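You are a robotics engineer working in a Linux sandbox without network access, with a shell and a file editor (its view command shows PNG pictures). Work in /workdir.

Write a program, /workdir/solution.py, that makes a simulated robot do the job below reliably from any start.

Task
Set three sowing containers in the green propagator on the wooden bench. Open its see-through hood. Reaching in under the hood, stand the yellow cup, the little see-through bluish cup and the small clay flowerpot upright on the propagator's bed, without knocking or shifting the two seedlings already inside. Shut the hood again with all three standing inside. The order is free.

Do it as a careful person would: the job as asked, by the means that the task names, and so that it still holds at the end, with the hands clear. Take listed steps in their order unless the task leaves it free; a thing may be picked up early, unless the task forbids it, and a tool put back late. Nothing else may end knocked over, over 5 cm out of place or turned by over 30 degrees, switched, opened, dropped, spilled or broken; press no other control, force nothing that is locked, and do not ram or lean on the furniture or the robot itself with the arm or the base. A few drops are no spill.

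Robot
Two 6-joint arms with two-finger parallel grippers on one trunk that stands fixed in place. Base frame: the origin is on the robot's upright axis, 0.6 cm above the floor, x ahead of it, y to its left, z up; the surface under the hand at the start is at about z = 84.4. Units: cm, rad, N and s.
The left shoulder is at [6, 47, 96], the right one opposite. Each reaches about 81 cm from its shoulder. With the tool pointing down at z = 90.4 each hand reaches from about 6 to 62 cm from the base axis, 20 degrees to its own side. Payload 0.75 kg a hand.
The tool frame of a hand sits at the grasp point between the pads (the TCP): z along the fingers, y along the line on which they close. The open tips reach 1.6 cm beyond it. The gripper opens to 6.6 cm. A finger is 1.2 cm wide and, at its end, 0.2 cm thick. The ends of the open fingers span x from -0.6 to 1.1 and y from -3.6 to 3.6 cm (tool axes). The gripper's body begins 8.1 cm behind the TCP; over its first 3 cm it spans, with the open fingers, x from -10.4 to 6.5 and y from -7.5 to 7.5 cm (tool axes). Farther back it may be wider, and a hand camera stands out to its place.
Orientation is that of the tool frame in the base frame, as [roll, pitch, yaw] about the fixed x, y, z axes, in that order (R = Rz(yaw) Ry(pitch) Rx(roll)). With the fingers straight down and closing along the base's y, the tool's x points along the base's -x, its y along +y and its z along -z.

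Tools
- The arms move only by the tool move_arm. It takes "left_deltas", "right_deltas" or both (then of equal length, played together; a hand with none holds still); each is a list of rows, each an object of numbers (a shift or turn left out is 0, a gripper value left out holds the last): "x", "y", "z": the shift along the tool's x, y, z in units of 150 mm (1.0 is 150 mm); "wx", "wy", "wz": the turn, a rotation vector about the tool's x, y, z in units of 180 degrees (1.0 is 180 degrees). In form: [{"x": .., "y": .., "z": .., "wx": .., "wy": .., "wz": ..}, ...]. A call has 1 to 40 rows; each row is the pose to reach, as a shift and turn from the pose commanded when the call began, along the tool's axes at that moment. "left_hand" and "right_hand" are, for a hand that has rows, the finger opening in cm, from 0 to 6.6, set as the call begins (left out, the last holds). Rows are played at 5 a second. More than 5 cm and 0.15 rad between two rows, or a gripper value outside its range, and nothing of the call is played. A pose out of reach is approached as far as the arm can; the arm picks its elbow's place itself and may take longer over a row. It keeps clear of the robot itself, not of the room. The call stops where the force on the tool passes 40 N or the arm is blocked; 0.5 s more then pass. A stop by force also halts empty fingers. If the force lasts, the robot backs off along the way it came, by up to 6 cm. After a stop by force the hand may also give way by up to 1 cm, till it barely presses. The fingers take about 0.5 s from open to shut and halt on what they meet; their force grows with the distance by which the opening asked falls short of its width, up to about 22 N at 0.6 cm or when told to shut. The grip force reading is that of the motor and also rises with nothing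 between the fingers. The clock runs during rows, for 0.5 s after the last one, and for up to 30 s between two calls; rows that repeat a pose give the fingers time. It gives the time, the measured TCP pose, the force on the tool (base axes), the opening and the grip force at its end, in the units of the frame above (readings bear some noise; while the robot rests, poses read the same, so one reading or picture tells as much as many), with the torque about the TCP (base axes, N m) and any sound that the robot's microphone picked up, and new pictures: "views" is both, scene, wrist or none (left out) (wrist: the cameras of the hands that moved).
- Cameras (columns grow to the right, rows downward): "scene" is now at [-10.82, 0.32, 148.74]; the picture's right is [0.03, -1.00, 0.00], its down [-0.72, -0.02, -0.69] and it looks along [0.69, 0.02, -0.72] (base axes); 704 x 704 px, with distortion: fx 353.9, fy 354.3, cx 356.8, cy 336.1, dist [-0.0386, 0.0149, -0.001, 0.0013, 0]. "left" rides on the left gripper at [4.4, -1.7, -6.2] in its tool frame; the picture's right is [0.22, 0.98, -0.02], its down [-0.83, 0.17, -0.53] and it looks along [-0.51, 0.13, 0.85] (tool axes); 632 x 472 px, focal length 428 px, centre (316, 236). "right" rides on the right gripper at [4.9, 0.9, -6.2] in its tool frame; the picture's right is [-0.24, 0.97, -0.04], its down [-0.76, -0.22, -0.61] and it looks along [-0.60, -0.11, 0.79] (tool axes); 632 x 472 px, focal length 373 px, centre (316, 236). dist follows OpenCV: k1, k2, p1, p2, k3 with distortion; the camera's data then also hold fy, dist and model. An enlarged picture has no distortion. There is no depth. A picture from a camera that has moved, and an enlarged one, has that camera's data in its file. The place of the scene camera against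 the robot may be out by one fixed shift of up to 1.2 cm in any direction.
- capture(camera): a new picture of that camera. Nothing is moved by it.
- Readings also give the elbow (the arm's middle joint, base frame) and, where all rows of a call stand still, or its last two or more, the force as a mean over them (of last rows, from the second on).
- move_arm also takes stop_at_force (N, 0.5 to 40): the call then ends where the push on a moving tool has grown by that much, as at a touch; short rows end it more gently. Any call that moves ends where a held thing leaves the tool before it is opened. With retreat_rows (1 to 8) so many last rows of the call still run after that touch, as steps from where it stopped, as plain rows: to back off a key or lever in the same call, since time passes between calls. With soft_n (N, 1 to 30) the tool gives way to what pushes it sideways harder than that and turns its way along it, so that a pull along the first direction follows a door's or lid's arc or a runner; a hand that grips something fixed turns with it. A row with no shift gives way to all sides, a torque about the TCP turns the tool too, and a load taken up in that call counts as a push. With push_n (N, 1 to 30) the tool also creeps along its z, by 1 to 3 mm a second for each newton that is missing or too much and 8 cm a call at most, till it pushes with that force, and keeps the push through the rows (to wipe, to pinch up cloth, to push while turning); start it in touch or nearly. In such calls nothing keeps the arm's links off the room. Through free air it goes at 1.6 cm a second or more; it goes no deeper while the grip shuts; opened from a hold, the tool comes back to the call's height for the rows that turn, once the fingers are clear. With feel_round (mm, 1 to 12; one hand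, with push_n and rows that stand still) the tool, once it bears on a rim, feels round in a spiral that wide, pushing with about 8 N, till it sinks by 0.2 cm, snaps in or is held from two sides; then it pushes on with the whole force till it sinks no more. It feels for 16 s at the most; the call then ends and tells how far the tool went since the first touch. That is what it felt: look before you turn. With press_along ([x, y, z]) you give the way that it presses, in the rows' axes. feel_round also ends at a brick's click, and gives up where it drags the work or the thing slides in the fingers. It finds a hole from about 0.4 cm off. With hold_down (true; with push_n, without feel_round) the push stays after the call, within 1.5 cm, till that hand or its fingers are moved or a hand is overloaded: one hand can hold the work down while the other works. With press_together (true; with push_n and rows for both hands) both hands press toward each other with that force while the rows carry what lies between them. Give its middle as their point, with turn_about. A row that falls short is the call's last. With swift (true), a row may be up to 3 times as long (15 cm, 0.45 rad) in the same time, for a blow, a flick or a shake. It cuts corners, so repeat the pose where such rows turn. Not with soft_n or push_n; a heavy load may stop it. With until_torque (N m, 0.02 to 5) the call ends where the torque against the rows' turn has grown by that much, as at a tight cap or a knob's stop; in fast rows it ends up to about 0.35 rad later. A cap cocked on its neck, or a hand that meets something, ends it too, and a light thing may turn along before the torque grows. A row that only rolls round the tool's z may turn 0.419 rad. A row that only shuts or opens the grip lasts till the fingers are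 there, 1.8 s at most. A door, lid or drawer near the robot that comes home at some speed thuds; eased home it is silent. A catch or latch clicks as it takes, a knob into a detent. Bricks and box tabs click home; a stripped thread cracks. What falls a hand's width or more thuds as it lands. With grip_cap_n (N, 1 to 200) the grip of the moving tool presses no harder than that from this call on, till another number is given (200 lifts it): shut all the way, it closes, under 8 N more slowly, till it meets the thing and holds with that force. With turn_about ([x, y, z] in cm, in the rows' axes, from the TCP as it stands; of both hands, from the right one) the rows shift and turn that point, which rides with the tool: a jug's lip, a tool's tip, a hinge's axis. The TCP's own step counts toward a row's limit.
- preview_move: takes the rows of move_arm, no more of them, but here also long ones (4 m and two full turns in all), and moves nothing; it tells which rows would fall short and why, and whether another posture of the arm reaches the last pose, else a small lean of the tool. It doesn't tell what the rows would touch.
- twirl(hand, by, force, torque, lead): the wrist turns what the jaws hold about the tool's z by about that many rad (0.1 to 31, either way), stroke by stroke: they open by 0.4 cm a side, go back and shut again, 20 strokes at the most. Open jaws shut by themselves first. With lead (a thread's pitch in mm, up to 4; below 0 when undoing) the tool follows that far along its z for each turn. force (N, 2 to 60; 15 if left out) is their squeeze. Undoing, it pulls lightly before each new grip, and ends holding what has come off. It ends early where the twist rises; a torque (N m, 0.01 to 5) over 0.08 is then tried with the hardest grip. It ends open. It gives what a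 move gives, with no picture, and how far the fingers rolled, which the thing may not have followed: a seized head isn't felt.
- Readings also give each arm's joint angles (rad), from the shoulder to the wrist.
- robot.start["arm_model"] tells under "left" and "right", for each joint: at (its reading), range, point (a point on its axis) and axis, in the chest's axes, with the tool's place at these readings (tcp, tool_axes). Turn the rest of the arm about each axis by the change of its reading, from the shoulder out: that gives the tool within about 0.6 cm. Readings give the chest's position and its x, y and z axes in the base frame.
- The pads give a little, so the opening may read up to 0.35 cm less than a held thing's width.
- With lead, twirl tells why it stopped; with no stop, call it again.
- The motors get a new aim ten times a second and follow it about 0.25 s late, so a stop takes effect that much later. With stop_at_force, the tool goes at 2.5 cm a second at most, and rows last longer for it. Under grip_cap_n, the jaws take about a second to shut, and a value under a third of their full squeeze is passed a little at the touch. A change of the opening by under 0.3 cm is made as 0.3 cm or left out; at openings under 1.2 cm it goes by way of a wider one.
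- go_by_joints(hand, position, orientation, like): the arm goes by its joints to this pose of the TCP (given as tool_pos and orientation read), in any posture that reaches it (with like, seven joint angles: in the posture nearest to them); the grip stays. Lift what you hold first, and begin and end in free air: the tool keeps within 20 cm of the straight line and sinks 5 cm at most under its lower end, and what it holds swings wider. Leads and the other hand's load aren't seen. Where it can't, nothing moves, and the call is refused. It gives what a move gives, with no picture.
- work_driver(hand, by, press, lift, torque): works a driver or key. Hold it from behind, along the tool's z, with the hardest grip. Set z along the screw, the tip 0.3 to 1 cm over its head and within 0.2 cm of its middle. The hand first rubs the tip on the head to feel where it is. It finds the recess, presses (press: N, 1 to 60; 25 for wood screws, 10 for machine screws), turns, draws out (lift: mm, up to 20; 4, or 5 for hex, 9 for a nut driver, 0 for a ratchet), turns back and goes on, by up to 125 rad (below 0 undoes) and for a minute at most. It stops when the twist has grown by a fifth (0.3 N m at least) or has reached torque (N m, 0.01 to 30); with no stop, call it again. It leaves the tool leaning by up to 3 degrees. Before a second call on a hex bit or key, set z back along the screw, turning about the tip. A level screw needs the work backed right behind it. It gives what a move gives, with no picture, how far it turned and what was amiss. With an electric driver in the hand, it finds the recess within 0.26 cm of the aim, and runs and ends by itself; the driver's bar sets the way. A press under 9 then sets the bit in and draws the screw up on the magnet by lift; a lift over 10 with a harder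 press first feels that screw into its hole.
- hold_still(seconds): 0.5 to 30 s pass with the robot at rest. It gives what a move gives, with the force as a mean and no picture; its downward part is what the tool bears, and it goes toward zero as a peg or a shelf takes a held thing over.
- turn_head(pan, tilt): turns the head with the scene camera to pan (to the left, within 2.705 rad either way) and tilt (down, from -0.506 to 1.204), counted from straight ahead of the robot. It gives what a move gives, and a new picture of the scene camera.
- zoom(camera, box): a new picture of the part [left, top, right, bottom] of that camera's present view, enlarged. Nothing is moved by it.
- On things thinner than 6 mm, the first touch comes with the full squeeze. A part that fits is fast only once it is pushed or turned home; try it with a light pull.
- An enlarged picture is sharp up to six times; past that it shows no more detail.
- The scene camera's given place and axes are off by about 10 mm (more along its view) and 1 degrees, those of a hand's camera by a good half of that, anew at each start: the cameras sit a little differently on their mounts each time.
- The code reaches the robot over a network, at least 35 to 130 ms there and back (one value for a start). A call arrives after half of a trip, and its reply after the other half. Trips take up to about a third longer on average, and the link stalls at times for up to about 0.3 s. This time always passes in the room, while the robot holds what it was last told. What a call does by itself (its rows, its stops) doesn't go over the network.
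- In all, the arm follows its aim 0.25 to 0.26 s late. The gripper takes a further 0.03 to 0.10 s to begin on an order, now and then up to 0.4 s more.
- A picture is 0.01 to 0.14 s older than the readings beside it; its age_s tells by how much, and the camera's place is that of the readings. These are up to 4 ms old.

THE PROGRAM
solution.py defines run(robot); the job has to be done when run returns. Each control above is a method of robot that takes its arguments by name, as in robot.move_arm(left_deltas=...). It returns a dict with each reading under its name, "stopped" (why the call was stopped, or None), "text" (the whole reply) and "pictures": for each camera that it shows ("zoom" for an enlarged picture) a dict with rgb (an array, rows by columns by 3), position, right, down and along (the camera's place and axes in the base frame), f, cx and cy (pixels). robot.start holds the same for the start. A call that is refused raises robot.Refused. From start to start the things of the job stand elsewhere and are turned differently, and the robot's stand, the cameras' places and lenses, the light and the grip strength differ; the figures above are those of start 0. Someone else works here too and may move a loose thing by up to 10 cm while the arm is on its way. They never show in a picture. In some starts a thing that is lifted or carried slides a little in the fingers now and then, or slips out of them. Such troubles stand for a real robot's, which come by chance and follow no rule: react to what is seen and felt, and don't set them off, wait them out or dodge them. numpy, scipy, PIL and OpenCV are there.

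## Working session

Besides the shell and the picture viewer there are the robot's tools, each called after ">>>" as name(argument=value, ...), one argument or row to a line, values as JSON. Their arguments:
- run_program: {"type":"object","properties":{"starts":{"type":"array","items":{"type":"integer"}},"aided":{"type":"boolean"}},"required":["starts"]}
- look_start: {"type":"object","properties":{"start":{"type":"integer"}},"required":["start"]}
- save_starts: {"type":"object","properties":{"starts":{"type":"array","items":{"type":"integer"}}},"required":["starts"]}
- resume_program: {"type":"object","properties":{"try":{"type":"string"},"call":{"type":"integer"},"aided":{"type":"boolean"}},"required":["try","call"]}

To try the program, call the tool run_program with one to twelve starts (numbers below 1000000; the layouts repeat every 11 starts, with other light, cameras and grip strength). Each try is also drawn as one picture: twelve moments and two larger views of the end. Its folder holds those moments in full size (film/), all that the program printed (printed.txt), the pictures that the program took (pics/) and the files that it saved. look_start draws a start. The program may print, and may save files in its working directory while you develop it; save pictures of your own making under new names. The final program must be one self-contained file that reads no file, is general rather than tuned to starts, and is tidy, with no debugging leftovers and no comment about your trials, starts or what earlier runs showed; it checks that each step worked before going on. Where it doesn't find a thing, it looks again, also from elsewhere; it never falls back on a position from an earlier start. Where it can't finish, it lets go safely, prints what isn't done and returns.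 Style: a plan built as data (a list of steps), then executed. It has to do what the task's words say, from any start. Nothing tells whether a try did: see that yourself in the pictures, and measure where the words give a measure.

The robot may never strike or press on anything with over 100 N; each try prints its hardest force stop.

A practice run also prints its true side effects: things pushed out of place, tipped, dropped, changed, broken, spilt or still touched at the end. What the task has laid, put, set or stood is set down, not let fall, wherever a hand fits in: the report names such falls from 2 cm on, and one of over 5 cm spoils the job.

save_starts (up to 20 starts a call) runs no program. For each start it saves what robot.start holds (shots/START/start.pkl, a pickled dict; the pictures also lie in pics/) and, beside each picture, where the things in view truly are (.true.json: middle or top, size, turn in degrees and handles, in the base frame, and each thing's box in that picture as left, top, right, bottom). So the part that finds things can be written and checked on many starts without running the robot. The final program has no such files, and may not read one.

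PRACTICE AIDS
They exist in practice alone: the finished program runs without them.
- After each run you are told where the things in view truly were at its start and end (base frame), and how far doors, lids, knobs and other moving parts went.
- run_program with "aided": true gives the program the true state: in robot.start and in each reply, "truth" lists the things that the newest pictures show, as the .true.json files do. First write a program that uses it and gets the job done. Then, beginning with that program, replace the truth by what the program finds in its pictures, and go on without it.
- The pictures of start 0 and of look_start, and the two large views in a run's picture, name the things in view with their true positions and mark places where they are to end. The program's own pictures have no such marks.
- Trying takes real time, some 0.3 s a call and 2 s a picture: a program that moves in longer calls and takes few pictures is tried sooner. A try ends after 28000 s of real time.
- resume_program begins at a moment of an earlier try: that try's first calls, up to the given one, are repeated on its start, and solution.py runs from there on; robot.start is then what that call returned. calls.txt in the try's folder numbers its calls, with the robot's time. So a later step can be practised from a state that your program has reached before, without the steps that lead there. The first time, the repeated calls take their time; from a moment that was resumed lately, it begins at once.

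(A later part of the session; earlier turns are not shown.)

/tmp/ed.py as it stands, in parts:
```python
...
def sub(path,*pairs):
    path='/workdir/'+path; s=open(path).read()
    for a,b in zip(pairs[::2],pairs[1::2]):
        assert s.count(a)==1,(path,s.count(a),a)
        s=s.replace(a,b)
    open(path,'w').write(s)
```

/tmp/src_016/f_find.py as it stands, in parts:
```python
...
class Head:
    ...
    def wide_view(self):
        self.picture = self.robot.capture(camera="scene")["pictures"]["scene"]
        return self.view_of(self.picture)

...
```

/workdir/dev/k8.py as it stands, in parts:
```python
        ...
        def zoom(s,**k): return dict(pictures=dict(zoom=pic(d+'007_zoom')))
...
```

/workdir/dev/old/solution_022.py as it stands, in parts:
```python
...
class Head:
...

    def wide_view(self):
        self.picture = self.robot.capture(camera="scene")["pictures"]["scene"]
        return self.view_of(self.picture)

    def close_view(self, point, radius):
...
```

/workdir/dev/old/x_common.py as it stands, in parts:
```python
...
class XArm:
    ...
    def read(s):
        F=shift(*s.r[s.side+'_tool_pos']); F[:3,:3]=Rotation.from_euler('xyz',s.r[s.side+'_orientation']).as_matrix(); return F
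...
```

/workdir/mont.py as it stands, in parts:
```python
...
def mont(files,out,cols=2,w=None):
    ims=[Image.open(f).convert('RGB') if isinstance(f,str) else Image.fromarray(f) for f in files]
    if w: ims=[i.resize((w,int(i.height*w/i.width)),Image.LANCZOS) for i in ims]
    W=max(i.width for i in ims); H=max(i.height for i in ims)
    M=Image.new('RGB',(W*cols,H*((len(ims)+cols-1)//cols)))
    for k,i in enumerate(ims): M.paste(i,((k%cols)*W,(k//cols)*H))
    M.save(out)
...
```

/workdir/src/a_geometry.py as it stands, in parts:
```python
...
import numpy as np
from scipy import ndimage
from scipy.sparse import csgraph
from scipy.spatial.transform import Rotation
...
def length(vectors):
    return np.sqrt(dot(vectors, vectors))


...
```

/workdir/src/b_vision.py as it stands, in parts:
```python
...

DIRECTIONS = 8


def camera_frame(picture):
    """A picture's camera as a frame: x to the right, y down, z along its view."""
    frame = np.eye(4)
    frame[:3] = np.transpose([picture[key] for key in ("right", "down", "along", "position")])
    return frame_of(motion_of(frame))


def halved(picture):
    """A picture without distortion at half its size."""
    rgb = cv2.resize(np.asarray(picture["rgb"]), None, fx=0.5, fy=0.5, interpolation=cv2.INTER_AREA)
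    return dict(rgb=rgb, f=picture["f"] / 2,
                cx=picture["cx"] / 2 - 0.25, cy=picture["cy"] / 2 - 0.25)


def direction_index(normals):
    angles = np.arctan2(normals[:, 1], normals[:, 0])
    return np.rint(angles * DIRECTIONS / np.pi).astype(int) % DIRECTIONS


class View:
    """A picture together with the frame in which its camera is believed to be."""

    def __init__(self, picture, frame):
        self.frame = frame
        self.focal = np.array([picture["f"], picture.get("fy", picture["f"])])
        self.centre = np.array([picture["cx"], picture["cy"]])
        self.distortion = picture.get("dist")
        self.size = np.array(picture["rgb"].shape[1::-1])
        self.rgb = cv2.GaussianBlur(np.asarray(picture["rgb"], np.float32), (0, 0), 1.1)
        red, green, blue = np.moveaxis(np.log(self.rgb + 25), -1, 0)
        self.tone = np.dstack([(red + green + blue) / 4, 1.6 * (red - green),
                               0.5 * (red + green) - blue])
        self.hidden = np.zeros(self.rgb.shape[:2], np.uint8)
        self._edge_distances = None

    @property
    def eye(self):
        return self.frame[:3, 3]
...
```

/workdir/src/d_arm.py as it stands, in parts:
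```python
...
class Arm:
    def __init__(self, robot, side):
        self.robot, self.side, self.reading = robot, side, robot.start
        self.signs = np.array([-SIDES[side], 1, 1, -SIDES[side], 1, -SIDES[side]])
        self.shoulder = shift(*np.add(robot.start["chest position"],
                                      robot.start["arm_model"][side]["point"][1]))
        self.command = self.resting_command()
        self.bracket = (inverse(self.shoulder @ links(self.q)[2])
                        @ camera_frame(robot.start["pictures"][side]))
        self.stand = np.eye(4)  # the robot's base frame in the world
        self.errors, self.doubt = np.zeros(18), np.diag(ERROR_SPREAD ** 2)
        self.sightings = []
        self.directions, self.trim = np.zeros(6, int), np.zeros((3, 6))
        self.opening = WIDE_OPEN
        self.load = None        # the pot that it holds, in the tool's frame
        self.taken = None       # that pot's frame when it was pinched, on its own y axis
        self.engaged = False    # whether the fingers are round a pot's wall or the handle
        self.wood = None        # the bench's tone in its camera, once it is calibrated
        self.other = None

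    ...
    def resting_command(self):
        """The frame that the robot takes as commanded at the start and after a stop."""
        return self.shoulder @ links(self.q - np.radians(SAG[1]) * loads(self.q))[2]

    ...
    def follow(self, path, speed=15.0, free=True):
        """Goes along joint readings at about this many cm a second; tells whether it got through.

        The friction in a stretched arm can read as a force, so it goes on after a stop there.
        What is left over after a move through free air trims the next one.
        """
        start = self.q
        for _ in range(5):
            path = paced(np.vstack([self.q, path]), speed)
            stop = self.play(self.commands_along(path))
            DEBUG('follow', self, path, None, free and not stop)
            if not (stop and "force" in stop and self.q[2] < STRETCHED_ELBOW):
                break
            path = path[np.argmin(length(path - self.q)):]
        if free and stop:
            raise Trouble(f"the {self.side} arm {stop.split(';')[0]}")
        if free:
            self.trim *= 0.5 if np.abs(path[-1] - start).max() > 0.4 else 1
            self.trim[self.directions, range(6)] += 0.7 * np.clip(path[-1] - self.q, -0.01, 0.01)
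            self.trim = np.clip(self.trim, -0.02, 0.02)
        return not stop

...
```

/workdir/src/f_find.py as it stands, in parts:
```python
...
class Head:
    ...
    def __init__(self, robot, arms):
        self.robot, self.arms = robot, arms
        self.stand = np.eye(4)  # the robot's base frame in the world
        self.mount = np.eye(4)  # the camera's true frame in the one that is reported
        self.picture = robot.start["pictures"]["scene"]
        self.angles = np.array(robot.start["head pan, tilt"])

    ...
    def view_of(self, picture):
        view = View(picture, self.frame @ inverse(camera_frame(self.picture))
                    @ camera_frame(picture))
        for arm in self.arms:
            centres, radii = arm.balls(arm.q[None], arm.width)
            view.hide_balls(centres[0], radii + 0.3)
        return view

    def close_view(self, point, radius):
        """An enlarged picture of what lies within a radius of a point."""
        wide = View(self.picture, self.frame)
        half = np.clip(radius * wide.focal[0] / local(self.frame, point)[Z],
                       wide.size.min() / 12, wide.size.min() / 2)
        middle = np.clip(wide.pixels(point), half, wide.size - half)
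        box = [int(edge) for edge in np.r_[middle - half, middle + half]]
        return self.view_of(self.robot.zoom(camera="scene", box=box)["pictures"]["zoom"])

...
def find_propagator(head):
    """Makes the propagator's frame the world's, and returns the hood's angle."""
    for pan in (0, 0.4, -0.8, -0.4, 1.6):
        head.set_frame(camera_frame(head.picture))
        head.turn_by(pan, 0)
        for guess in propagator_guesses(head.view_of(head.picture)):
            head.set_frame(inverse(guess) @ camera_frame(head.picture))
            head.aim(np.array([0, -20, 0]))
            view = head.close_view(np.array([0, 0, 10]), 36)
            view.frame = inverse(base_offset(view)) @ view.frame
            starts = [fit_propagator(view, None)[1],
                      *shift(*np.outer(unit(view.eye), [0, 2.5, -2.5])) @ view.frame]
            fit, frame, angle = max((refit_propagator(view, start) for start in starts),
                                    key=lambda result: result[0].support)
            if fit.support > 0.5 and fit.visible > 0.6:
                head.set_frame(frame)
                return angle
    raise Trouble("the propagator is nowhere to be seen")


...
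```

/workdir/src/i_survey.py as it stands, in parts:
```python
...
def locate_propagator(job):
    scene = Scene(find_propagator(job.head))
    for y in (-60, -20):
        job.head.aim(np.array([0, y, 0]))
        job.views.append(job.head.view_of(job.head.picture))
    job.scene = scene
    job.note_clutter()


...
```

View /workdir/runs/026_start204/film.png

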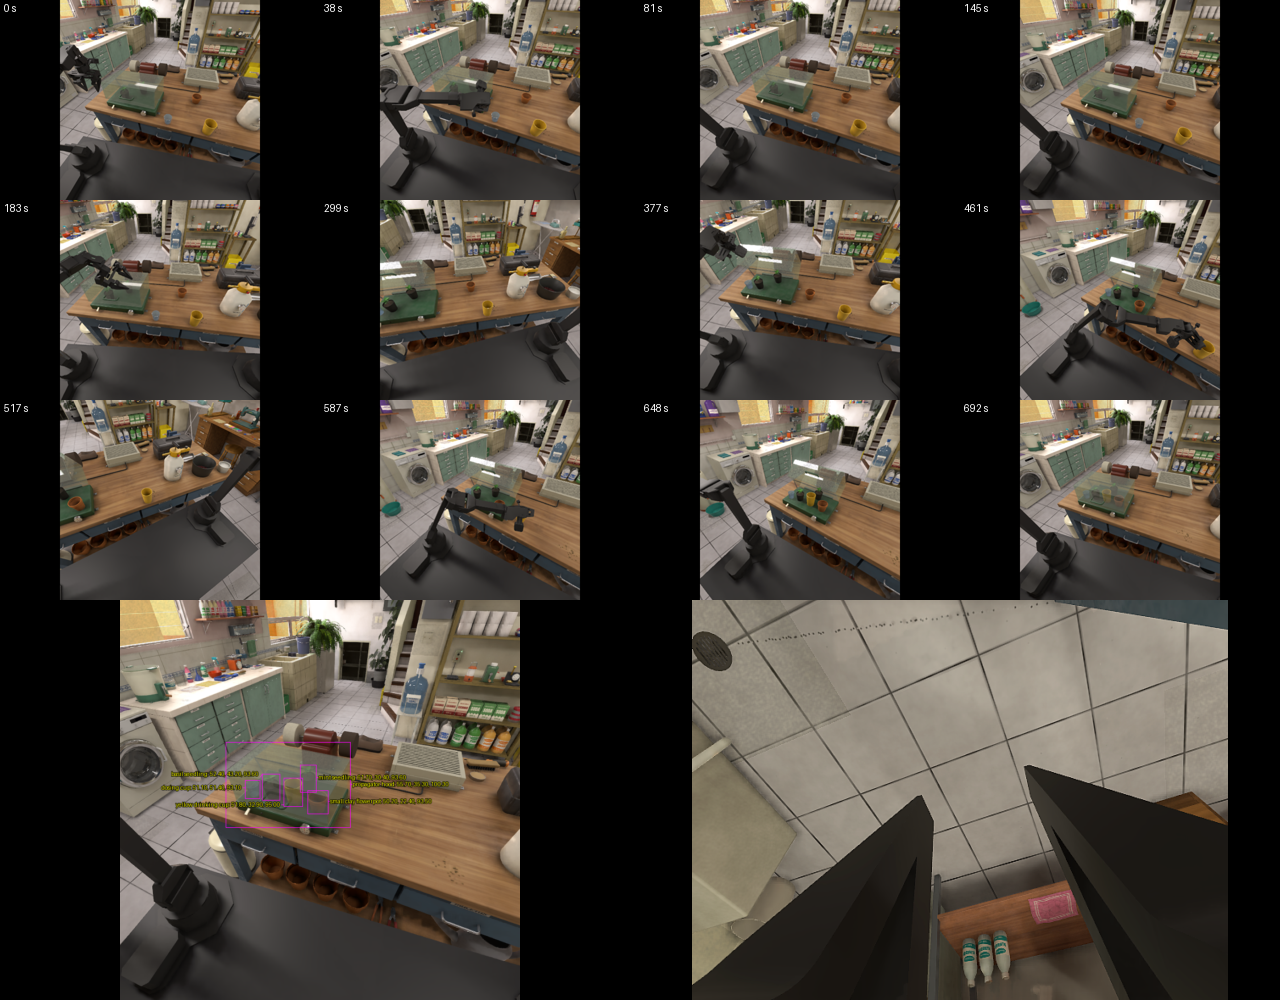

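```bash
cd /workdir && sed -n '110,175p' src/c_things.py; sed -n '/^def paced/,/^class Arm/p' src/d_arm.py; cat src/h_pots.py | sed -n 1,135p
```

```text
    height: float

    @property
    def foot(self):
        return self.frame[:3, 3]

    @property
    def middle(self):
        return place(self.frame, [0, 0, self.height / 2])

    @property
    def foot_radius(self):
        return self.radius * self.kind.profile[0][1]

    @property
    def tilt(self):
        return np.arccos(np.clip(self.frame[Z, Z], -1, 1))

    @property
    def drop(self):
        """The shift that brings it down onto the bench or the bed."""
        wall = place(self.frame, self.rings(count=24))
        return shift(z=ground_under(self.middle)[Z] - wall[:, Z].min())

    def at(self, frame):
        return replace(self, frame=frame)

    def lying(self, ground, heading):
        """The pot on its side, with its middle over a point of the ground."""
        taper = np.arctan2(self.radius - self.foot_radius, self.height)
        return self.at(shift(*ground) @ shift(z=self.radius_at(self.height / 2)) @ turn(Z, heading)
                       @ turn(Y, np.pi / 2 - taper) @ shift(z=-self.height / 2))

    def resting(self):
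        """The pot standing or lying on what is under it, whichever it is nearer to."""
        ground, (x, y, _) = ground_under(self.middle), self.frame[:3, Z]
        return self.at(shift(*ground)) if self.tilt < 0.7 else self.lying(ground, np.arctan2(y, x))

    def varied(self, values):
        """The pot shifted (three values), tilted about its rim (two), scaled and stretched."""
        rim = shift(z=self.height)
        return Pot(self.kind, self.frame @ rim @ frame_of([*values[:5], 0]) @ inverse(rim),
                   self.radius * (1 + values[5]), self.height * (1 + values[5] + values[6]))

    def radius_at(self, z):
        return np.interp(z, [0, self.height], [self.foot_radius, self.radius])

    def distance(self, points):
        points = local(self.frame, points)
        z = points[..., Z]
        out = length(points[..., :2]) - self.radius_at(z)
        up = np.maximum(z - self.height, -z)
        return np.hypot(np.maximum(out, 0), np.maximum(up, 0)) + np.minimum(np.maximum(out, up), 0)

    def rings(self, shares=(0, 0.5, 1), count=10, grow=0.0):
        """Points round its wall, in its own frame."""
        angles = np.arange(count) * 2 * np.pi / count
        return np.vstack([round_edge(self.radius_at(z) + grow, z, angles)[:, :3]
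                          for z in np.multiply(shares, self.height)])

    def outline(self, eye):
        eye = local(self.frame, eye)
        facing, far = np.arctan2(eye[Y], eye[X]), length(eye[:2])
        cones = np.multiply(self.kind.profile, [self.height, self.radius] * 2)
        edges = []
        for z0, r0, z1, r1 in cones:
def paced(path, speed):
    """A path of joint readings cut into rows for a speed, with a soft start and end."""
    steps = motion_of(inverse(links(path[:-1])[2]) @ links(path[1:])[2])
    swing = np.abs(np.diff(path, axis=0)).max(1) * np.where(path[1:, 2] < STRETCHED_ELBOW, 50, 25)
    rows = np.max([length(steps[:, :3]), 35 * length(steps[:, 3:]), swing], 0) / (0.2 * speed)
    rows = np.r_[0, np.cumsum(rows + 1e-6)]
    count = int(rows[-1]) + 2
    pace = np.minimum(np.minimum(np.arange(count), np.arange(count)[::-1]) / 2 + 0.4, 1)
    times = np.r_[0, np.cumsum(pace)] * rows[-1] / pace.sum()
    return np.stack([np.interp(times, rows, joint) for joint in path.T], -1)


class Arm:
# --------------------------------------------------------------------------------------
# Finding the containers, the seedlings and whatever else stands about
# --------------------------------------------------------------------------------------

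SURE, LIKELY = 0.58, 0.42
LYING_SPREAD = np.array([0.1, 1.5, 1.5, 0.2, 0.02, 0.04, 1e-5])
PINCHED_PLAY = np.array([0.6, 0.3, 0.6, 0.2, 0.2, 0.2])
PINCHED_SPREAD = np.array([0.35, 0.25, 0.3, 0.04, 0.1, 1e-5, 1e-5])


def pot_spread(along=0.0, up=0.0, tilt=0.0, size=0.0, stretch=0.0):
    return np.array([along, along, up, tilt, tilt, size, stretch]) + 1e-5


def fit_pot(view, pot, spread, search=True):
    """The pot where a view shows it, and the fit."""
    fit = fit_outline(view, lambda values: (pot.varied(values).outline(view.eye), view.frame),
                      spread, search)
    DEBUG(pot.kind.name, view if pot.kind != SEEDLING else Ellipsis, pot.varied(fit.values).outline(view.eye), None, fit)
    return pot.varied(fit.values), fit


def without_propagator(view, hood_angle):
    """A copy of a view in which the propagator is left out."""
    view = view.copy()
    view.hide_hull(box_corners(BASE_LOW, BASE_HIGH), 2)
    view.hide_hull(place(hood_frame(hood_angle), box_corners(HOOD_LOW, HOOD_HIGH)), 2)
    return view


def without_nearer_pots(view, pot, scene):
    """A copy of a view in which the pots that stand before this one are left out."""
    view = view.copy()
    for other in scene.others(pot):
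        if dot(pot.foot - other.foot, unit((pot.foot - view.eye) * [1, 1, 0])) > 2:
            view.hide_hull(place(other.frame, other.rings(count=16, grow=0.4)), 2)
    return view


def usual_tone(view, points):
    pixels = view.pixels(points)
    tones = view.at(view.tone, pixels[view.shows(pixels)])
    return np.median(tones, 0) if len(tones) > 60 else None


def wood_tone(view, hood_angle):
    """The tone of the bench's wood round the propagator; None where too little shows."""
    return usual_tone(without_propagator(view, hood_angle),
                      grid(np.arange(-18, 22, 1.5), np.arange(-70, 30, 1.5), [0]))


def blob_scores(view, image, centres, radius):
    """How much higher an image is within balls of this radius than round them."""
    ring = radius * round_edge(1, 0, np.arange(12) * np.pi / 6)[:, :3] @ view.frame[:3, :3].T
    disc = np.vstack([0.3 * ring[::3], 0.7 * ring])
    inside, shown = mean_at(view, image, centres[:, None] + disc)
    outside, _ = mean_at(view, image, centres[:, None] + 1.7 * ring)
    return (inside - outside) * np.minimum(2 * shown, 1)


def woodness(view, wood):
    """For each pixel, how much it has the wood's colour (0 to 1)."""
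    return np.clip(1.7 - length((view.tone - wood) * [0.25, 1, 1]) / 0.14, 0, 1)


def likeness(view, kind, wood, shaded=True):
    """For each pixel, how much it has a container's colour (0 to 1)."""
    light, red, yellow = np.moveaxis(view.tone - wood, -1, 0)
    hue = wrap(np.arctan2(yellow, red) - np.arctan2(kind.tint[2], kind.tint[1]))
    light = light - np.clip(light, kind.tint[0] - shaded * kind.shade, kind.tint[0])
    return (1 - woodness(view, wood)) * np.exp(-(hue / 0.65) ** 4 - (light / 0.45) ** 4)


def container_guesses(view, kind, wood):
    """Pots, best first, where a view shows a patch of a container's colour and size."""
    feet = ground_under(grid(np.arange(-22, 50), np.arange(-110, 45), [0]))
    centres = feet + [0, 0, kind.radius * kind.height / 2]
    image = (likeness(view, kind, wood) + 2 * likeness(view, kind, wood, shaded=False)) / 3
    scores = np.minimum(blob_scores(view, image - woodness(view, wood) / 2, centres, kind.radius),
                        2 * blob_scores(view, image, centres, kind.radius))
    return [kind.standing(feet[i]) for i in peaks(view.pixels(centres), scores, 3, 30)
            if scores[i] > 0.2]


def overlap(view, image, pot):
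    """How well a pot's silhouette agrees with the high part of an image (0 to 1)."""
    hull = view.hull(place(pot.frame, pot.rings(count=24)))
    inside, near = np.zeros((2,) + image.shape, np.uint8)
    cv2.fillConvexPoly(inside, hull, 1)
    cv2.polylines(near, [hull], True, 1, 1 + int(0.3 * np.sqrt(inside.sum())))
    inside, near = inside > view.hidden, (near > inside) & (view.hidden == 0)
    return image[inside].sum() / (inside.sum() + image[near].sum() + 100)


def best_silhouettes(view, image, pot, tool):
    """Two pots, moved a little in a tool's pinch, that best cover an image's high part."""
    def moved(u):
        return pot.at(tool @ frame_of(u * PINCHED_PLAY) @ inverse(tool) @ pot.frame)

    def search():
        best = np.zeros((1, 6))
        for scatter in (1.0, 0.7, 0.5, 0.3, 0.2):
            trials = np.vstack([best, RANDOM.normal(RANDOM.choice(best, 50), scatter)])
            scores = [overlap(view, image, moved(u)) - 0.003 * dot(u, u) for u in trials]
            best = trials[np.argsort(scores)[-5:]]
        return moved(best[-1])

    return [search(), search()]


def examine(view, pot, wood):
    """Makes out a container that is near its believed place, upright or on its side.

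    Returns how sure that is (0 to 1) and the pot.
    """
    image = likeness(view, pot.kind, wood)

    def judged(guess, spread):
        found, fit = fit_pot(view, guess, spread)
        DEBUG('overlap', round(overlap(view, image, found), 2))
        return fit.support * overlap(view, image, found) * min(2 * fit.visible, 1), found

    results = [judged(pot, pot_spread(1.5, size=0.06))]
    if results[0][0] < SURE:
        lying = [pot.lying(ground_under(pot.foot), heading)
                 for heading in np.radians(np.arange(0, 360, 18))]
        lying.sort(key=lambda guess: -overlap(view, image, guess))
        results += [judged(guess, LYING_SPREAD) for guess in lying[:4]
                    if overlap(view, image, guess) > 0.25]
    return max(results, key=lambda result: result[0] - 0.04 * result[1].tilt)


def seedling_scores(view, feet):
    """How much a view shows a dark, dull patch of a pot's size over each place on the bed."""
    bed = usual_tone(view, feet)
```

```bash
cd /workdir && cat dev/ed.py build.sh && python - <<'E'
import glob,numpy as np,json,cv2,collections
from PIL import Image
P='runs/026_start202/pics/'
L=lambda f:np.asarray(Image.open(f).convert('RGB')).astype(np.float32)
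a,b=L(P+'000_scene.png'),L(P+'005_scene.png')
for name,s in (('floor',np.s_[560:680,20:120]),('table',np.s_[560:680,330:430]),('wood',np.s_[500:560,620:690])):
    d=a[s]-b[s]; print(name,a[s].mean((0,1)),a[s].std((0,1)),d.std((0,1))/2**.5,[round(float(cv2.GaussianBlur(d,(0,0),k).std()/2**.5),3) for k in (1.1,2,3)])
g=collections.defaultdict(list)
for f in sorted(glob.glob(P+'*.json')):
    j=json.load(open(f)); j.pop('age_s',None); g[json.dumps(j)].append(f[-15:])
print(sorted([len(v) for v in g.values()])[-10:])
E
grep -n "pictures\"\]\|\.rgb\|\[\"rgb\"\]" src/*.py; sed -n 135,184p src/h_pots.py
```

```text
import sys
def sub(path,*pairs):
    path='/workdir/'+path; s=open(path).read()
    for a,b in zip(pairs[::2],pairs[1::2]):
        assert s.count(a)==1,(path,s.count(a),a)
        s=s.replace(a,b)
    open(path,'w').write(s)
#!/bin/bash
# build.sh [experiment]: with an experiment or "debug", keeps the debugging hooks
cd /workdir
if [ -z "$1" ]; then cat src/*.py | grep -v '^ *DEBUG(' > solution.py
elif [ "$1" = debug ]; then cat src/*.py dev/x_common.py > solution.py
else cat src/*.py dev/x_common.py "$1" > solution.py; fi
python3 -c "import ast;ast.parse(open('solution.py').read())" && wc -l solution.py
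floor [2.5544167 3.0510833 3.5435   ] [1.0187782 1.0946754 1.1823732] [0.8316754  0.83654696 0.8300302 ] [0.372, 0.225, 0.156]
table [0.37308332 0.40675    0.424     ] [0.5679412  0.58765566 0.59430724] [0.5818575  0.59914273 0.6007722 ] [0.251, 0.152, 0.105]
wood [1.355      1.0688095  0.57666665] [0.8126437 0.7956861 0.6667732] [0.8130939  0.81059307 0.6809898 ] [0.35, 0.222, 0.156]
[1, 1, 1, 1, 1, 1, 1, 1, 1, 2]
src/b_vision.py:17:    rgb = cv2.resize(np.asarray(picture["rgb"]), None, fx=0.5, fy=0.5, interpolation=cv2.INTER_AREA)
src/b_vision.py:35:        self.size = np.array(picture["rgb"].shape[1::-1])
src/b_vision.py:36:        self.rgb = cv2.GaussianBlur(np.asarray(picture["rgb"], np.float32), (0, 0), 1.1)
src/b_vision.py:37:        red, green, blue = np.moveaxis(np.log(self.rgb + 25), -1, 0)
src/b_vision.py:40:        self.hidden = np.zeros(self.rgb.shape[:2], np.uint8)
src/d_arm.py:58:                        @ camera_frame(robot.start["pictures"][side]))
src/d_arm.py:247:        picture = self.robot.capture(camera=self.side)["pictures"][self.side]
src/f_find.py:15:        self.picture = robot.start["pictures"]["scene"]
src/f_find.py:25:        self.picture = reply["pictures"]["scene"]
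src/f_find.py:46:        return self.view_of(self.robot.zoom(camera="scene", box=box)["pictures"]["zoom"])
    bed = usual_tone(view, feet)
    if bed is None:
        return np.zeros(len(feet))
    light, red, yellow = np.moveaxis(view.tone - bed, -1, 0)
    dull = np.clip((red - yellow / 2) / 0.1, 0, 1) * np.clip(0.7 - light / 0.1, 0, 1)
    return blob_scores(view, dull, feet + [0, 0, 3.2], SEEDLING.radius)


def seedlings_in(views):
    """The two seedlings' pots, from several views of the bed."""
    feet = grid(np.arange(-9, 9.1, 0.5), np.arange(-17, 17.1, 0.5), [BED_HEIGHT])
    scores = np.mean([seedling_scores(view, feet) for view in views], 0)
    seedlings = []
    for index in peaks(feet, scores, 2, 5.5):
        guess = SEEDLING.standing(feet[index])
        fits = [fit_pot(view, guess, pot_spread(0.6, size=0.05))[1] for view in views]
        values = [fit.values for fit in fits if fit.support > 0.42 and fit.visible > 0.6]
        if scores[index] < 0.15 or len(values) < 2:
            raise Trouble("the seedlings can't be made out")
        seedlings.append(guess.varied(np.median(values, 0)))
    return tuple(seedlings)


def seen_through(view, scene, points):
    """Whether a view shows the bench, or a container on it, behind each point."""
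    wood = wood_tone(view, scene.hood_angle)
    if wood is None:
        return np.zeros(points.shape[:-1], bool)
    view = without_propagator(view, scene.hood_angle)
    bench = np.uint8(woodness(view, wood) > 0.5)
    for pot in scene.containers.values():
        if local(view.frame, pot.middle)[Z] > 10:
            wall = place(pot.frame, pot.rings((-0.1, 1.15), grow=1.2))
            cv2.fillConvexPoly(bench, view.hull(wall), 1)
    bench = cv2.morphologyEx(bench, cv2.MORPH_OPEN, np.ones((5, 5), np.uint8))
    pixels, rays = view.pixels(points), points - view.eye
    return (-rays[..., Z] > 0.35 * length(rays)) & view.shows(pixels) & (view.at(bench, pixels) > 0)


def map_clutter(free):
    """What stands where no wood shows, as high and as overhanging as the free cells allow."""
    centres = Clutter.centres()
    patches, _ = ndimage.label(ndimage.binary_closing(free[..., 0], np.ones((2, 2))))
    bare = patches == 1 + np.argmax(np.bincount(patches.ravel(), minlength=2)[1:])
    beside = base_distance(centres[:, :, 0]) > 2.5
    standing = ndimage.binary_opening(~bare & (np.cumsum(bare, X) > 2) & beside, np.ones((2, 2)))
    columns = standing[..., None] & (np.cumsum(free, Z) == 0)
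    return Clutter(ndimage.maximum_filter(columns, (9, 9, 1)) & beside[..., None] & ~free, bare)
```

```bash
cd /workdir && df -h . | tail -1 && python - <<'E'
import sys; sys.path.insert(0,'dev')
from ed import sub
sub('src/d_arm.py',
"            path = path[np.argmin(length(path - self.q)):]\n",
"            path, speed = path[np.argmin(length(path - self.q)):], np.min(speed)\n",
'''        picture = self.robot.capture(camera=self.side)["pictures"][self.side]
''','''        picture = self.lens.picture()
''',
'''        self.command = self.resting_command()
        self.bracket''','''        self.command, self.lens = self.resting_command(), Lens(robot, side)
        self.bracket''')
sub('src/b_vision.py','''DIRECTIONS = 8

''','''DIRECTIONS = 8
LEVELS = np.arange(256.0)
LIGHT = np.where(LEVELS < 11, LEVELS / 3295, ((LEVELS + 14) / 269) ** 2.4)  # of each sRGB level
DIM_LIGHT, USUAL_LIGHT, MOST_EXPOSURES = 0.04, 0.15, 40


def brightened(images, gain):
    """The mean of dim images, as if they had had more light, and with less of their grain.

    Grain can't go below black, which lifts the mean in the darkest parts; that is undone.
    """
    mean, variance = np.mean(images, 0), np.var(images, 0, np.float32, ddof=1)
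    grain = np.sqrt(max(variance[mean >= np.percentile(mean, 80)].mean() - 1 / 12, 0.1))
    levels = np.arange(0, 256, 0.2)
    noise = grain * special.ndtri(np.arange(0.001, 1, 0.002))
    means = np.maximum(np.rint(levels[:, None] + noise), 0).mean(1)
    mean = np.interp(cv2.GaussianBlur(mean, (0, 0), 1.2), means, levels)
    rgb = np.uint8(np.interp(gain * np.interp(mean, LEVELS, LIGHT), LIGHT, LEVELS) + 0.5)
    strength = 3 * np.median(np.abs(rgb - cv2.GaussianBlur(np.float32(rgb), (0, 0), 3)))
    return cv2.fastNlMeansDenoising(rgb, None, float(strength))


class Lens:
    """One of the robot's cameras. If it is dim, each picture is made from several exposures."""

    def __init__(self, robot, name):
        self.robot, self.name = robot, name
        light = LIGHT[robot.start["pictures"][name]["rgb"]].mean()
        self.gain = USUAL_LIGHT / max(light, 1e-4) if light < DIM_LIGHT else 1

    def exposure(self, box):
        if box:
            return self.robot.zoom(camera=self.name, box=box)["pictures"]["zoom"]
        return self.robot.capture(camera=self.name)["pictures"][self.name]

    def picture(self, box=None, first=None):
        """A picture of the view or a box in it; the first exposure may be at hand."""
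        first = first or self.exposure(box)
        if self.gain == 1:
            return first
        count = min(2 + int(self.gain / 4), MOST_EXPOSURES)
        images = [first["rgb"]] + [self.exposure(box)["rgb"] for _ in range(count - 1)]
        return dict(first, rgb=brightened(images, self.gain))

''')
sub('src/a_geometry.py','from scipy import ndimage\n','from scipy import ndimage, special\n')
sub('src/f_find.py','self.robot, self.arms = robot, arms\n','self.robot, self.arms, self.lens = robot, arms, Lens(robot, "scene")\n',
'''self.view_of(self.robot.zoom(camera="scene", box=box)["pictures"]["zoom"])''','self.view_of(self.lens.picture(box))',
'''    def close_view(''','''    def wide_view(self):
        return self.view_of(self.lens.picture(first=self.picture))

    def close_view(''',
'head.view_of(head.picture)','head.wide_view()')
s=open('src/i_survey.py').read().replace('job.head.view_of(job.head.picture)','job.head.wide_view()'); open('src/i_survey.py','w').write(s)
s=open('dev/x_common.py').read().replace('job.head.view_of(job.head.picture)','job.head.wide_view()'); open('dev/x_common.py','w').write(s)
E
cat > dev/dark.py <<'E'
exec(open('/workdir/dev/load.py').read())
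import json
from PIL import Image
rng=np.random.default_rng(0)
L=lambda f:np.asarray(Image.open(f).convert('RGB'))
ls=sorted((round(LIGHT[L(f)].mean(),4),f[6:]) for f in glob.glob('shots/*/pics/*.png'))
print(ls[:6],ls[len(ls)//2])
def dark(rgb,g,n):
    lv=np.interp(LIGHT[rgb]*g,LIGHT,LEVELS); out=[]
    for _ in range(n):
        z=cv2.GaussianBlur(rng.normal(size=lv.shape).astype(np.float32),(0,0),.62); out.append(np.uint8(np.clip(np.rint(lv+.78*z/z.std()),0,255)))
    return out
run=sorted(glob.glob('runs/025_start114'))[0]
z=sorted(glob.glob(run+'/pics/*zoom.png')); s=sorted(glob.glob(run+'/pics/*scene.png'))
ims=[]
for g in (None,.0028):
  for f in (z[0],s[3],z[-2]):
    a=L(f)
    if g:
        t=time.time(); d=dark(a,g,40); t=time.time(); a=brightened(d,1/g); print(time.time()-t)
    ims.append(a)
mont(ims,'pics/m.png',3,560)
E
python dev/dark.py
```

```text
/dev/vda        252G  5.9G   76G   8% /
[(np.float64(0.0005), '202/pics/000_scene.png'), (np.float64(0.0515), '43/pics/000_scene.png'), (np.float64(0.0693), '5012/pics/000_scene.png'), (np.float64(0.0769), '10/pics/000_right.png'), (np.float64(0.0816), '5044/pics/000_left.png'), (np.float64(0.0909), '5018/pics/000_scene.png')] (np.float64(0.1766), '5052/pics/000_left.png')
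1.3729345798492432
1.311631202697754
1.3852169513702393
```

View /workdir/pics/m.png

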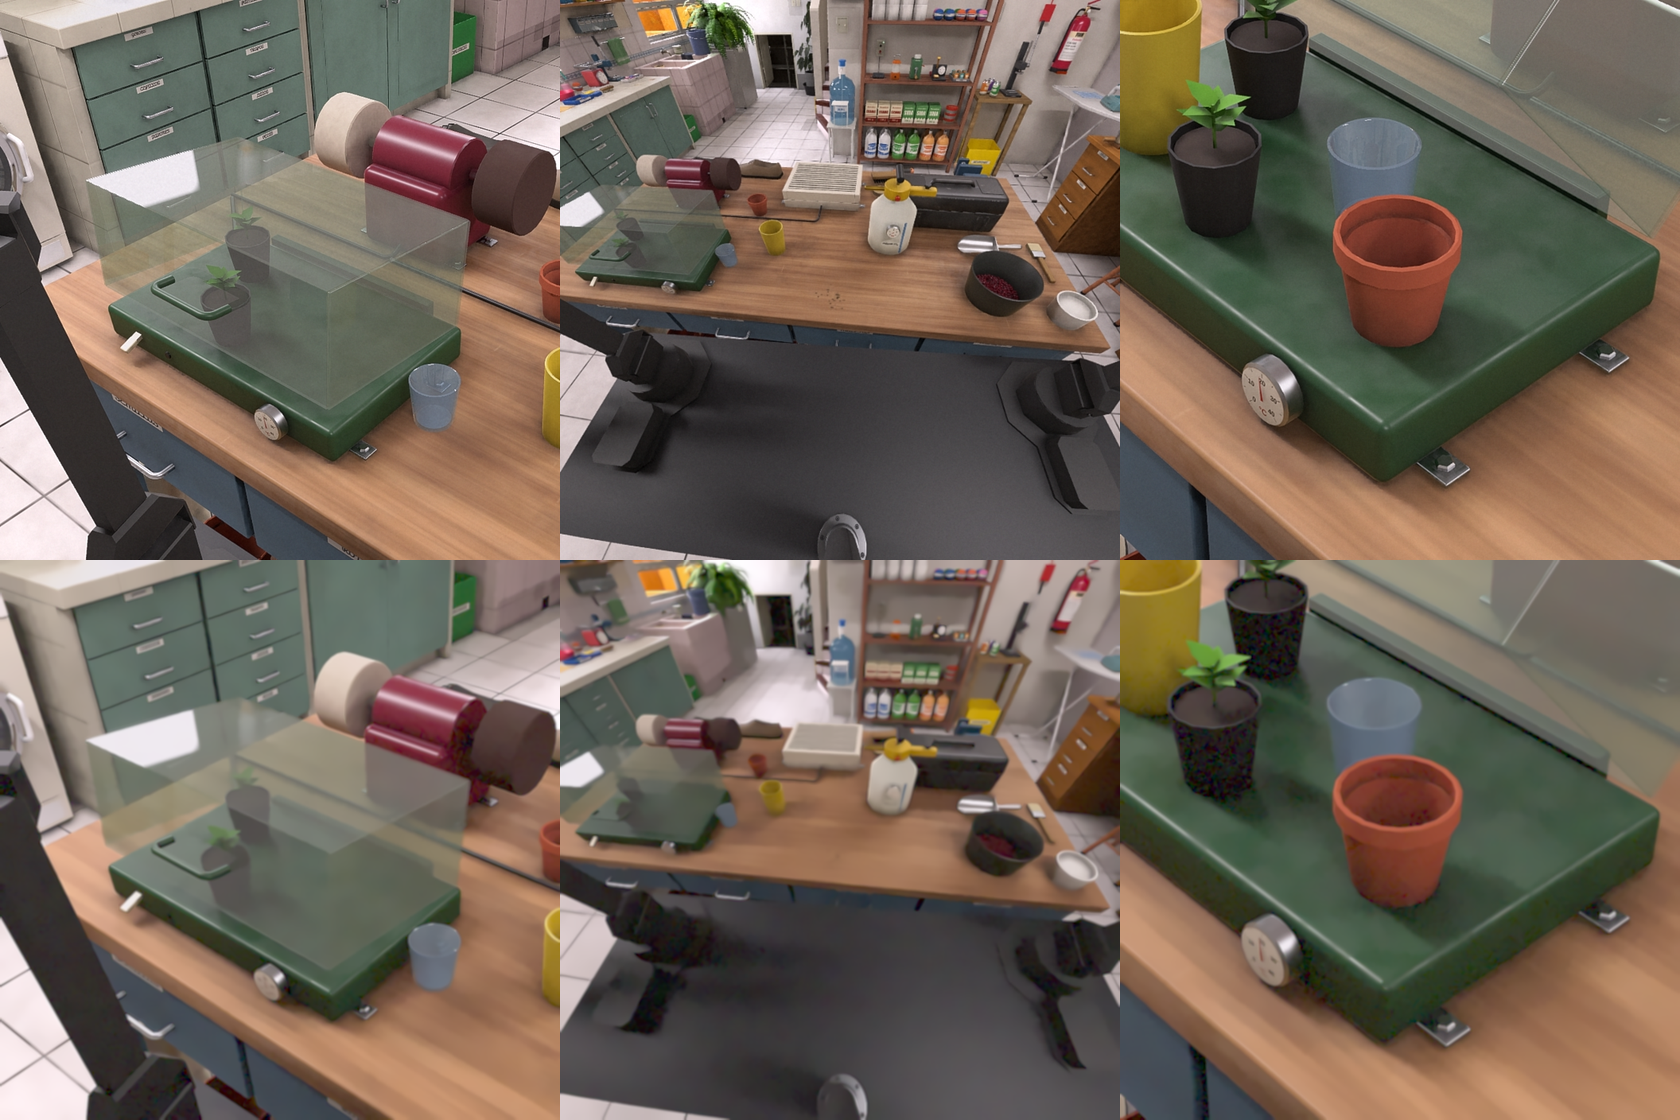

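```bash
cd /workdir && python - <<'E'
import sys; sys.path.insert(0,'dev')
from ed import sub
s=open('src/b_vision.py').read()
a=s.index('    levels = np.arange(0, 256, 0.2)'); b=s.index('class Lens')
s=s[:a]+'''    smooth = cv2.fastNlMeansDenoising(np.uint16(256 * cv2.GaussianBlur(mean, (0, 0), 0.7)),
                                      h=[200 * grain / np.sqrt(len(images))], normType=cv2.NORM_L1)
    levels = np.arange(0, 256, 0.2)
    noise = grain * special.ndtri(np.arange(0.001, 1, 0.002))
    means = np.maximum(np.rint(levels[:, None] + noise), 0).mean(1)
    light = np.interp(smooth / 256, means, np.interp(levels, LEVELS, LIGHT))
    return np.float32(np.interp(gain * light, LIGHT, LEVELS))


'''+s[b:]
s=s.replace('0.04, 0.15, 40','0.06, 0.15, 24')
open('src/b_vision.py','w').write(s)
s=open('dev/dark.py').read().replace('(None,.0028)','(.0028,)').replace('dark(a,g,40)','dark(a,g,24)').replace('ims.append(a)','ims.append(np.uint8(a))').replace("print(ls[:6],ls[len(ls)//2])","")
open('dev/dark.py','w').write(s)
E
python dev/dark.py
```

```text
1.427718162536621
1.2953295707702637
1.342489242553711
```

View /workdir/pics/m.png

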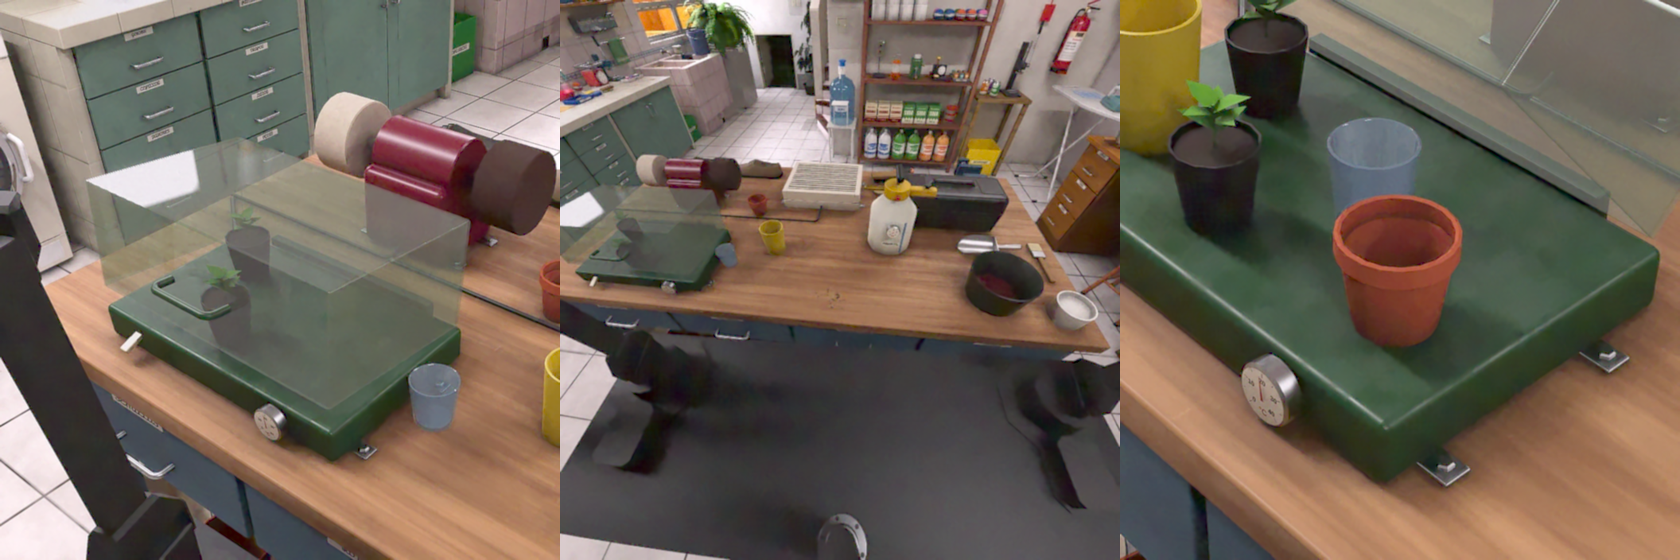

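```bash
cd /workdir && python - <<'E'
import sys; sys.path.insert(0,'dev')
from ed import sub
sub('src/b_vision.py','LIGHT[robot.start["pictures"][name]["rgb"]].mean()','np.interp(robot.start["pictures"][name]["rgb"], LEVELS, LIGHT).mean()')
E
./build.sh debug
```

```text
2522 solution.py
```

>>> run_program(
  starts=[202,43,204],
  aided=true,
)

```text
start 202: the program ran to its end; ended at 533 s after 1106 calls; force stops 0; side effects: none; picture: runs/031_start202/film.png
truly, at the start (base frame, cm): propagator hood middle [46.0, 68.8, 102.1], turned to 6.2 degrees (shut 0.0, open 48.0); dosing cup middle [44.9, 43.5, 88.8], turned 147.0 degrees; yellow drinking cup middle [52.3, 28.9, 90.9], turned -36.0 degrees; small clay flowerpot middle [74.3, 41.1, 89.1], turned 2.0 degrees; basil seedling middle [50.4, 79.0, 93.8], turned 12.0 degrees; mint seedling middle [38.1, 70.6, 93.8], turned -41.0 degrees; bean seed tub middle [36.9, -43.0, 90.7], turned -92.0 degrees; limewash pot middle [30.2, -61.7, 88.7], turned -92.0 degrees; flour scoop middle [56.7, -47.7, 87.8], turned -92.0 degrees; limewash brush middle [51.6, -64.5, 86.4], turned -2.0 degrees; sprayer vent button middle [54.2, -11.6, 107.4], slid to -0.0 (shut 0.0, open 0.5); washer drawer middle [36.8, -42.6, 72.1], slid to 0.0 (shut 0.0, open 28.8)
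truly, at the end (base frame, cm): propagator hood middle [44.9, 68.8, 100.7], turned to -0.0 degrees (shut 0.0, open 48.0); dosing cup middle [38.5, 53.5, 93.8], turned 103.0 degrees; yellow drinking cup middle [41.5, 82.1, 95.9], turned -11.0 degrees; small clay flowerpot middle [42.0, 61.6, 94.1], turned 24.0 degrees; basil seedling middle [50.4, 79.0, 93.8], turned 12.0 degrees; mint seedling middle [38.1, 70.6, 93.8], turned -41.0 degrees; propagator switch middle [30.9, 83.4, 88.0], turned to -0.0 degrees (shut 0.0, open 40.0)
truly, parts that move: propagator hood turns from 0 (shut) to 48 (open) degrees: 6.2 at the start, -0 to 47.9 on the way, -0 at the end; sprayer vent button slides from 0 (shut) to 5 (open) mm: -0 at the start, -0 to -0 on the way, -0 at the end; washer drawer slides from 0 (shut) to 288 (open) mm: 0 at the start, 0 to 0 on the way, 0 at the end; propagator switch turns from 0 (shut) to 40 (open) degrees: -0 at the start, -0 to -0 on the way, -0 at the end; label drawer slides from 0 (shut) to 288 (open) mm: 0 at the start, 0 to 0 on the way, 0 at the end; seed drawer slides from 0 (shut) to 288 (open) mm: 0 at the start, 0 to 0 on the way, 0 at the end; sprayer plunger slides from 0 (shut) to 100 (open) mm: -0 at the start, -0 to -0 on the way, -0 at the end; pot drawer slides from 0 (shut) to 288 (open) mm: 0 at the start, 0 to 0 on the way, 0 at the end
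All three stand under the shut hood.

start 43: the program ran to its end; ended at 505 s after 218 calls; force stops 0; side effects: none; picture: runs/031_start43/film.png
truly, at the start (base frame, cm): propagator hood middle [49.1, 65.1, 101.8], turned to 8.2 degrees (shut 0.0, open 48.0); dosing cup middle [37.1, 25.5, 88.0], turned 109.0 degrees; yellow drinking cup middle [57.4, 22.0, 90.0], turned 3.0 degrees; small clay flowerpot middle [66.6, 40.8, 88.3], turned -51.0 degrees; basil seedling middle [41.5, 80.0, 92.9], turned 142.0 degrees; mint seedling middle [44.1, 63.2, 92.9], turned 87.0 degrees; bean seed tub middle [51.0, -47.0, 90.0], turned -86.0 degrees; limewash pot middle [46.2, -66.3, 88.0], turned -86.0 degrees; propagator switch middle [32.2, 78.1, 87.3], turned to -0.0 degrees (shut 0.0, open 40.0); sprayer thumb button middle [65.8, -23.0, 108.7], slid to -0.0 (shut 0.0, open 0.5)
truly, at the end (base frame, cm): propagator hood middle [47.7, 65.0, 100.0], turned to -0.0 degrees (shut 0.0, open 48.0); dosing cup middle [51.8, 54.4, 93.0], turned 164.0 degrees; yellow drinking cup middle [43.9, 50.5, 95.1], turned 30.0 degrees; small clay flowerpot middle [41.0, 70.6, 93.3], turned -121.0 degrees; basil seedling middle [41.5, 80.0, 92.9], turned 142.0 degrees; mint seedling middle [44.1, 63.2, 92.9], turned 87.0 degrees; propagator switch middle [32.2, 78.1, 87.3], turned to -0.0 degrees (shut 0.0, open 40.0)
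truly, parts that move: propagator hood turns from 0 (shut) to 48 (open) degrees: 8.2 at the start, -0 to 47.8 on the way, -0 at the end; propagator switch turns from 0 (shut) to 40 (open) degrees: -0 at the start, -0 to -0 on the way, -0 at the end; sprayer thumb button slides from 0 (shut) to 5 (open) mm: -0 at the start, -0 to -0 on the way, -0 at the end; seed drawer slides from 0 (shut) to 288 (open) mm: 0 at the start, 0 to 0 on the way, 0 at the end; label drawer slides from 0 (shut) to 288 (open) mm: 0 at the start, 0 to 0 on the way, 0 at the end; sprayer vent button slides from 0 (shut) to 5 (open) mm: -0 at the start, -0 to -0 on the way, -0 at the end; sprayer plunger slides from 0 (shut) to 100 (open) mm: -0 at the start, -0 to -0 on the way, -0 at the end; pot drawer slides from 0 (shut) to 288 (open) mm: 0 at the start, 0 to 0 on the way, 0 at the end
All three stand under the shut hood.

start 204: the program ran to its end; ended at 535 s after 207 calls; force stops 0; side effects: none; picture: runs/031_start204/film.png
truly, at the start (base frame, cm): propagator hood middle [56.7, 35.2, 101.5], turned to 5.8 degrees (shut 0.0, open 48.0); dosing cup middle [38.3, 6.0, 88.1], turned 40.0 degrees; propagator bed top [55.9, 35.3, 90.2], turned -95.0 degrees; yellow drinking cup middle [35.5, -20.5, 90.0], turned 129.0 degrees; small clay flowerpot middle [63.1, -14.6, 88.5], turned 84.0 degrees; basil seedling middle [52.4, 43.2, 93.6], turned 148.0 degrees; mint seedling middle [61.7, 30.4, 93.6], turned -148.0 degrees; sprayer vent button middle [43.9, -49.8, 106.9], slid to -0.0 (shut 0.0, open 0.5); sprayer plunger middle [49.0, -50.2, 112.3], slid to -0.0 (shut 0.0, open 10.0); sprayer thumb button middle [48.1, -59.2, 109.0], slid to -0.0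 (shut 0.0, open 0.5); pressure sprayer middle [48.1, -51.2, 97.0], turned -95.0 degrees; propagator switch middle [42.5, 50.6, 87.6], turned to -0.0 degrees (shut 0.0, open 40.0); bean seed tub middle [41.5, -75.9, 90.3], turned -95.0 degrees
truly, at the end (base frame, cm): propagator hood middle [55.8, 35.3, 100.4], turned to 0.4 degrees (shut 0.0, open 48.0); dosing cup middle [50.9, 51.5, 93.1], turned 96.0 degrees; propagator bed top [55.9, 35.3, 90.2], turned -95.0 degrees; yellow drinking cup middle [50.0, 21.3, 95.0], turned -164.0 degrees; small clay flowerpot middle [50.8, 32.2, 93.5], turned 152.0 degrees; basil seedling middle [52.4, 43.2, 93.6], turned 148.0 degrees; mint seedling middle [61.7, 30.4, 93.6], turned -148.0 degrees
truly, parts that move: propagator hood turns from 0 (shut) to 48 (open) degrees: 5.8 at the start, 0.4 to 48 on the way, 0.4 at the end; sprayer vent button slides from 0 (shut) to 5 (open) mm: -0 at the start, -0 to -0 on the way, -0 at the end; sprayer plunger slides from 0 (shut) to 100 (open) mm: -0 at the start, -0 to -0 on the way, -0 at the end; sprayer thumb button slides from 0 (shut) to 5 (open) mm: -0 at the start, -0 to -0 on the way, -0 at the end; propagator switch turns from 0 (shut) to 40 (open) degrees: -0 at the start, -0 to -0 on the way, -0 at the end; label drawer slides from 0 (shut) to 288 (open) mm: 0 at the start, 0 to 0 on the way, 0 at the end; seed drawer slides from 0 (shut) to 288 (open) mm: 0 at the start, 0 to 0 on the way, 0 at the end; pot drawer slides from 0 (shut) to 288 (open) mm: 0 at the start, 0 to 0 on the way, 0 at the end
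All three stand under the shut hood.
```

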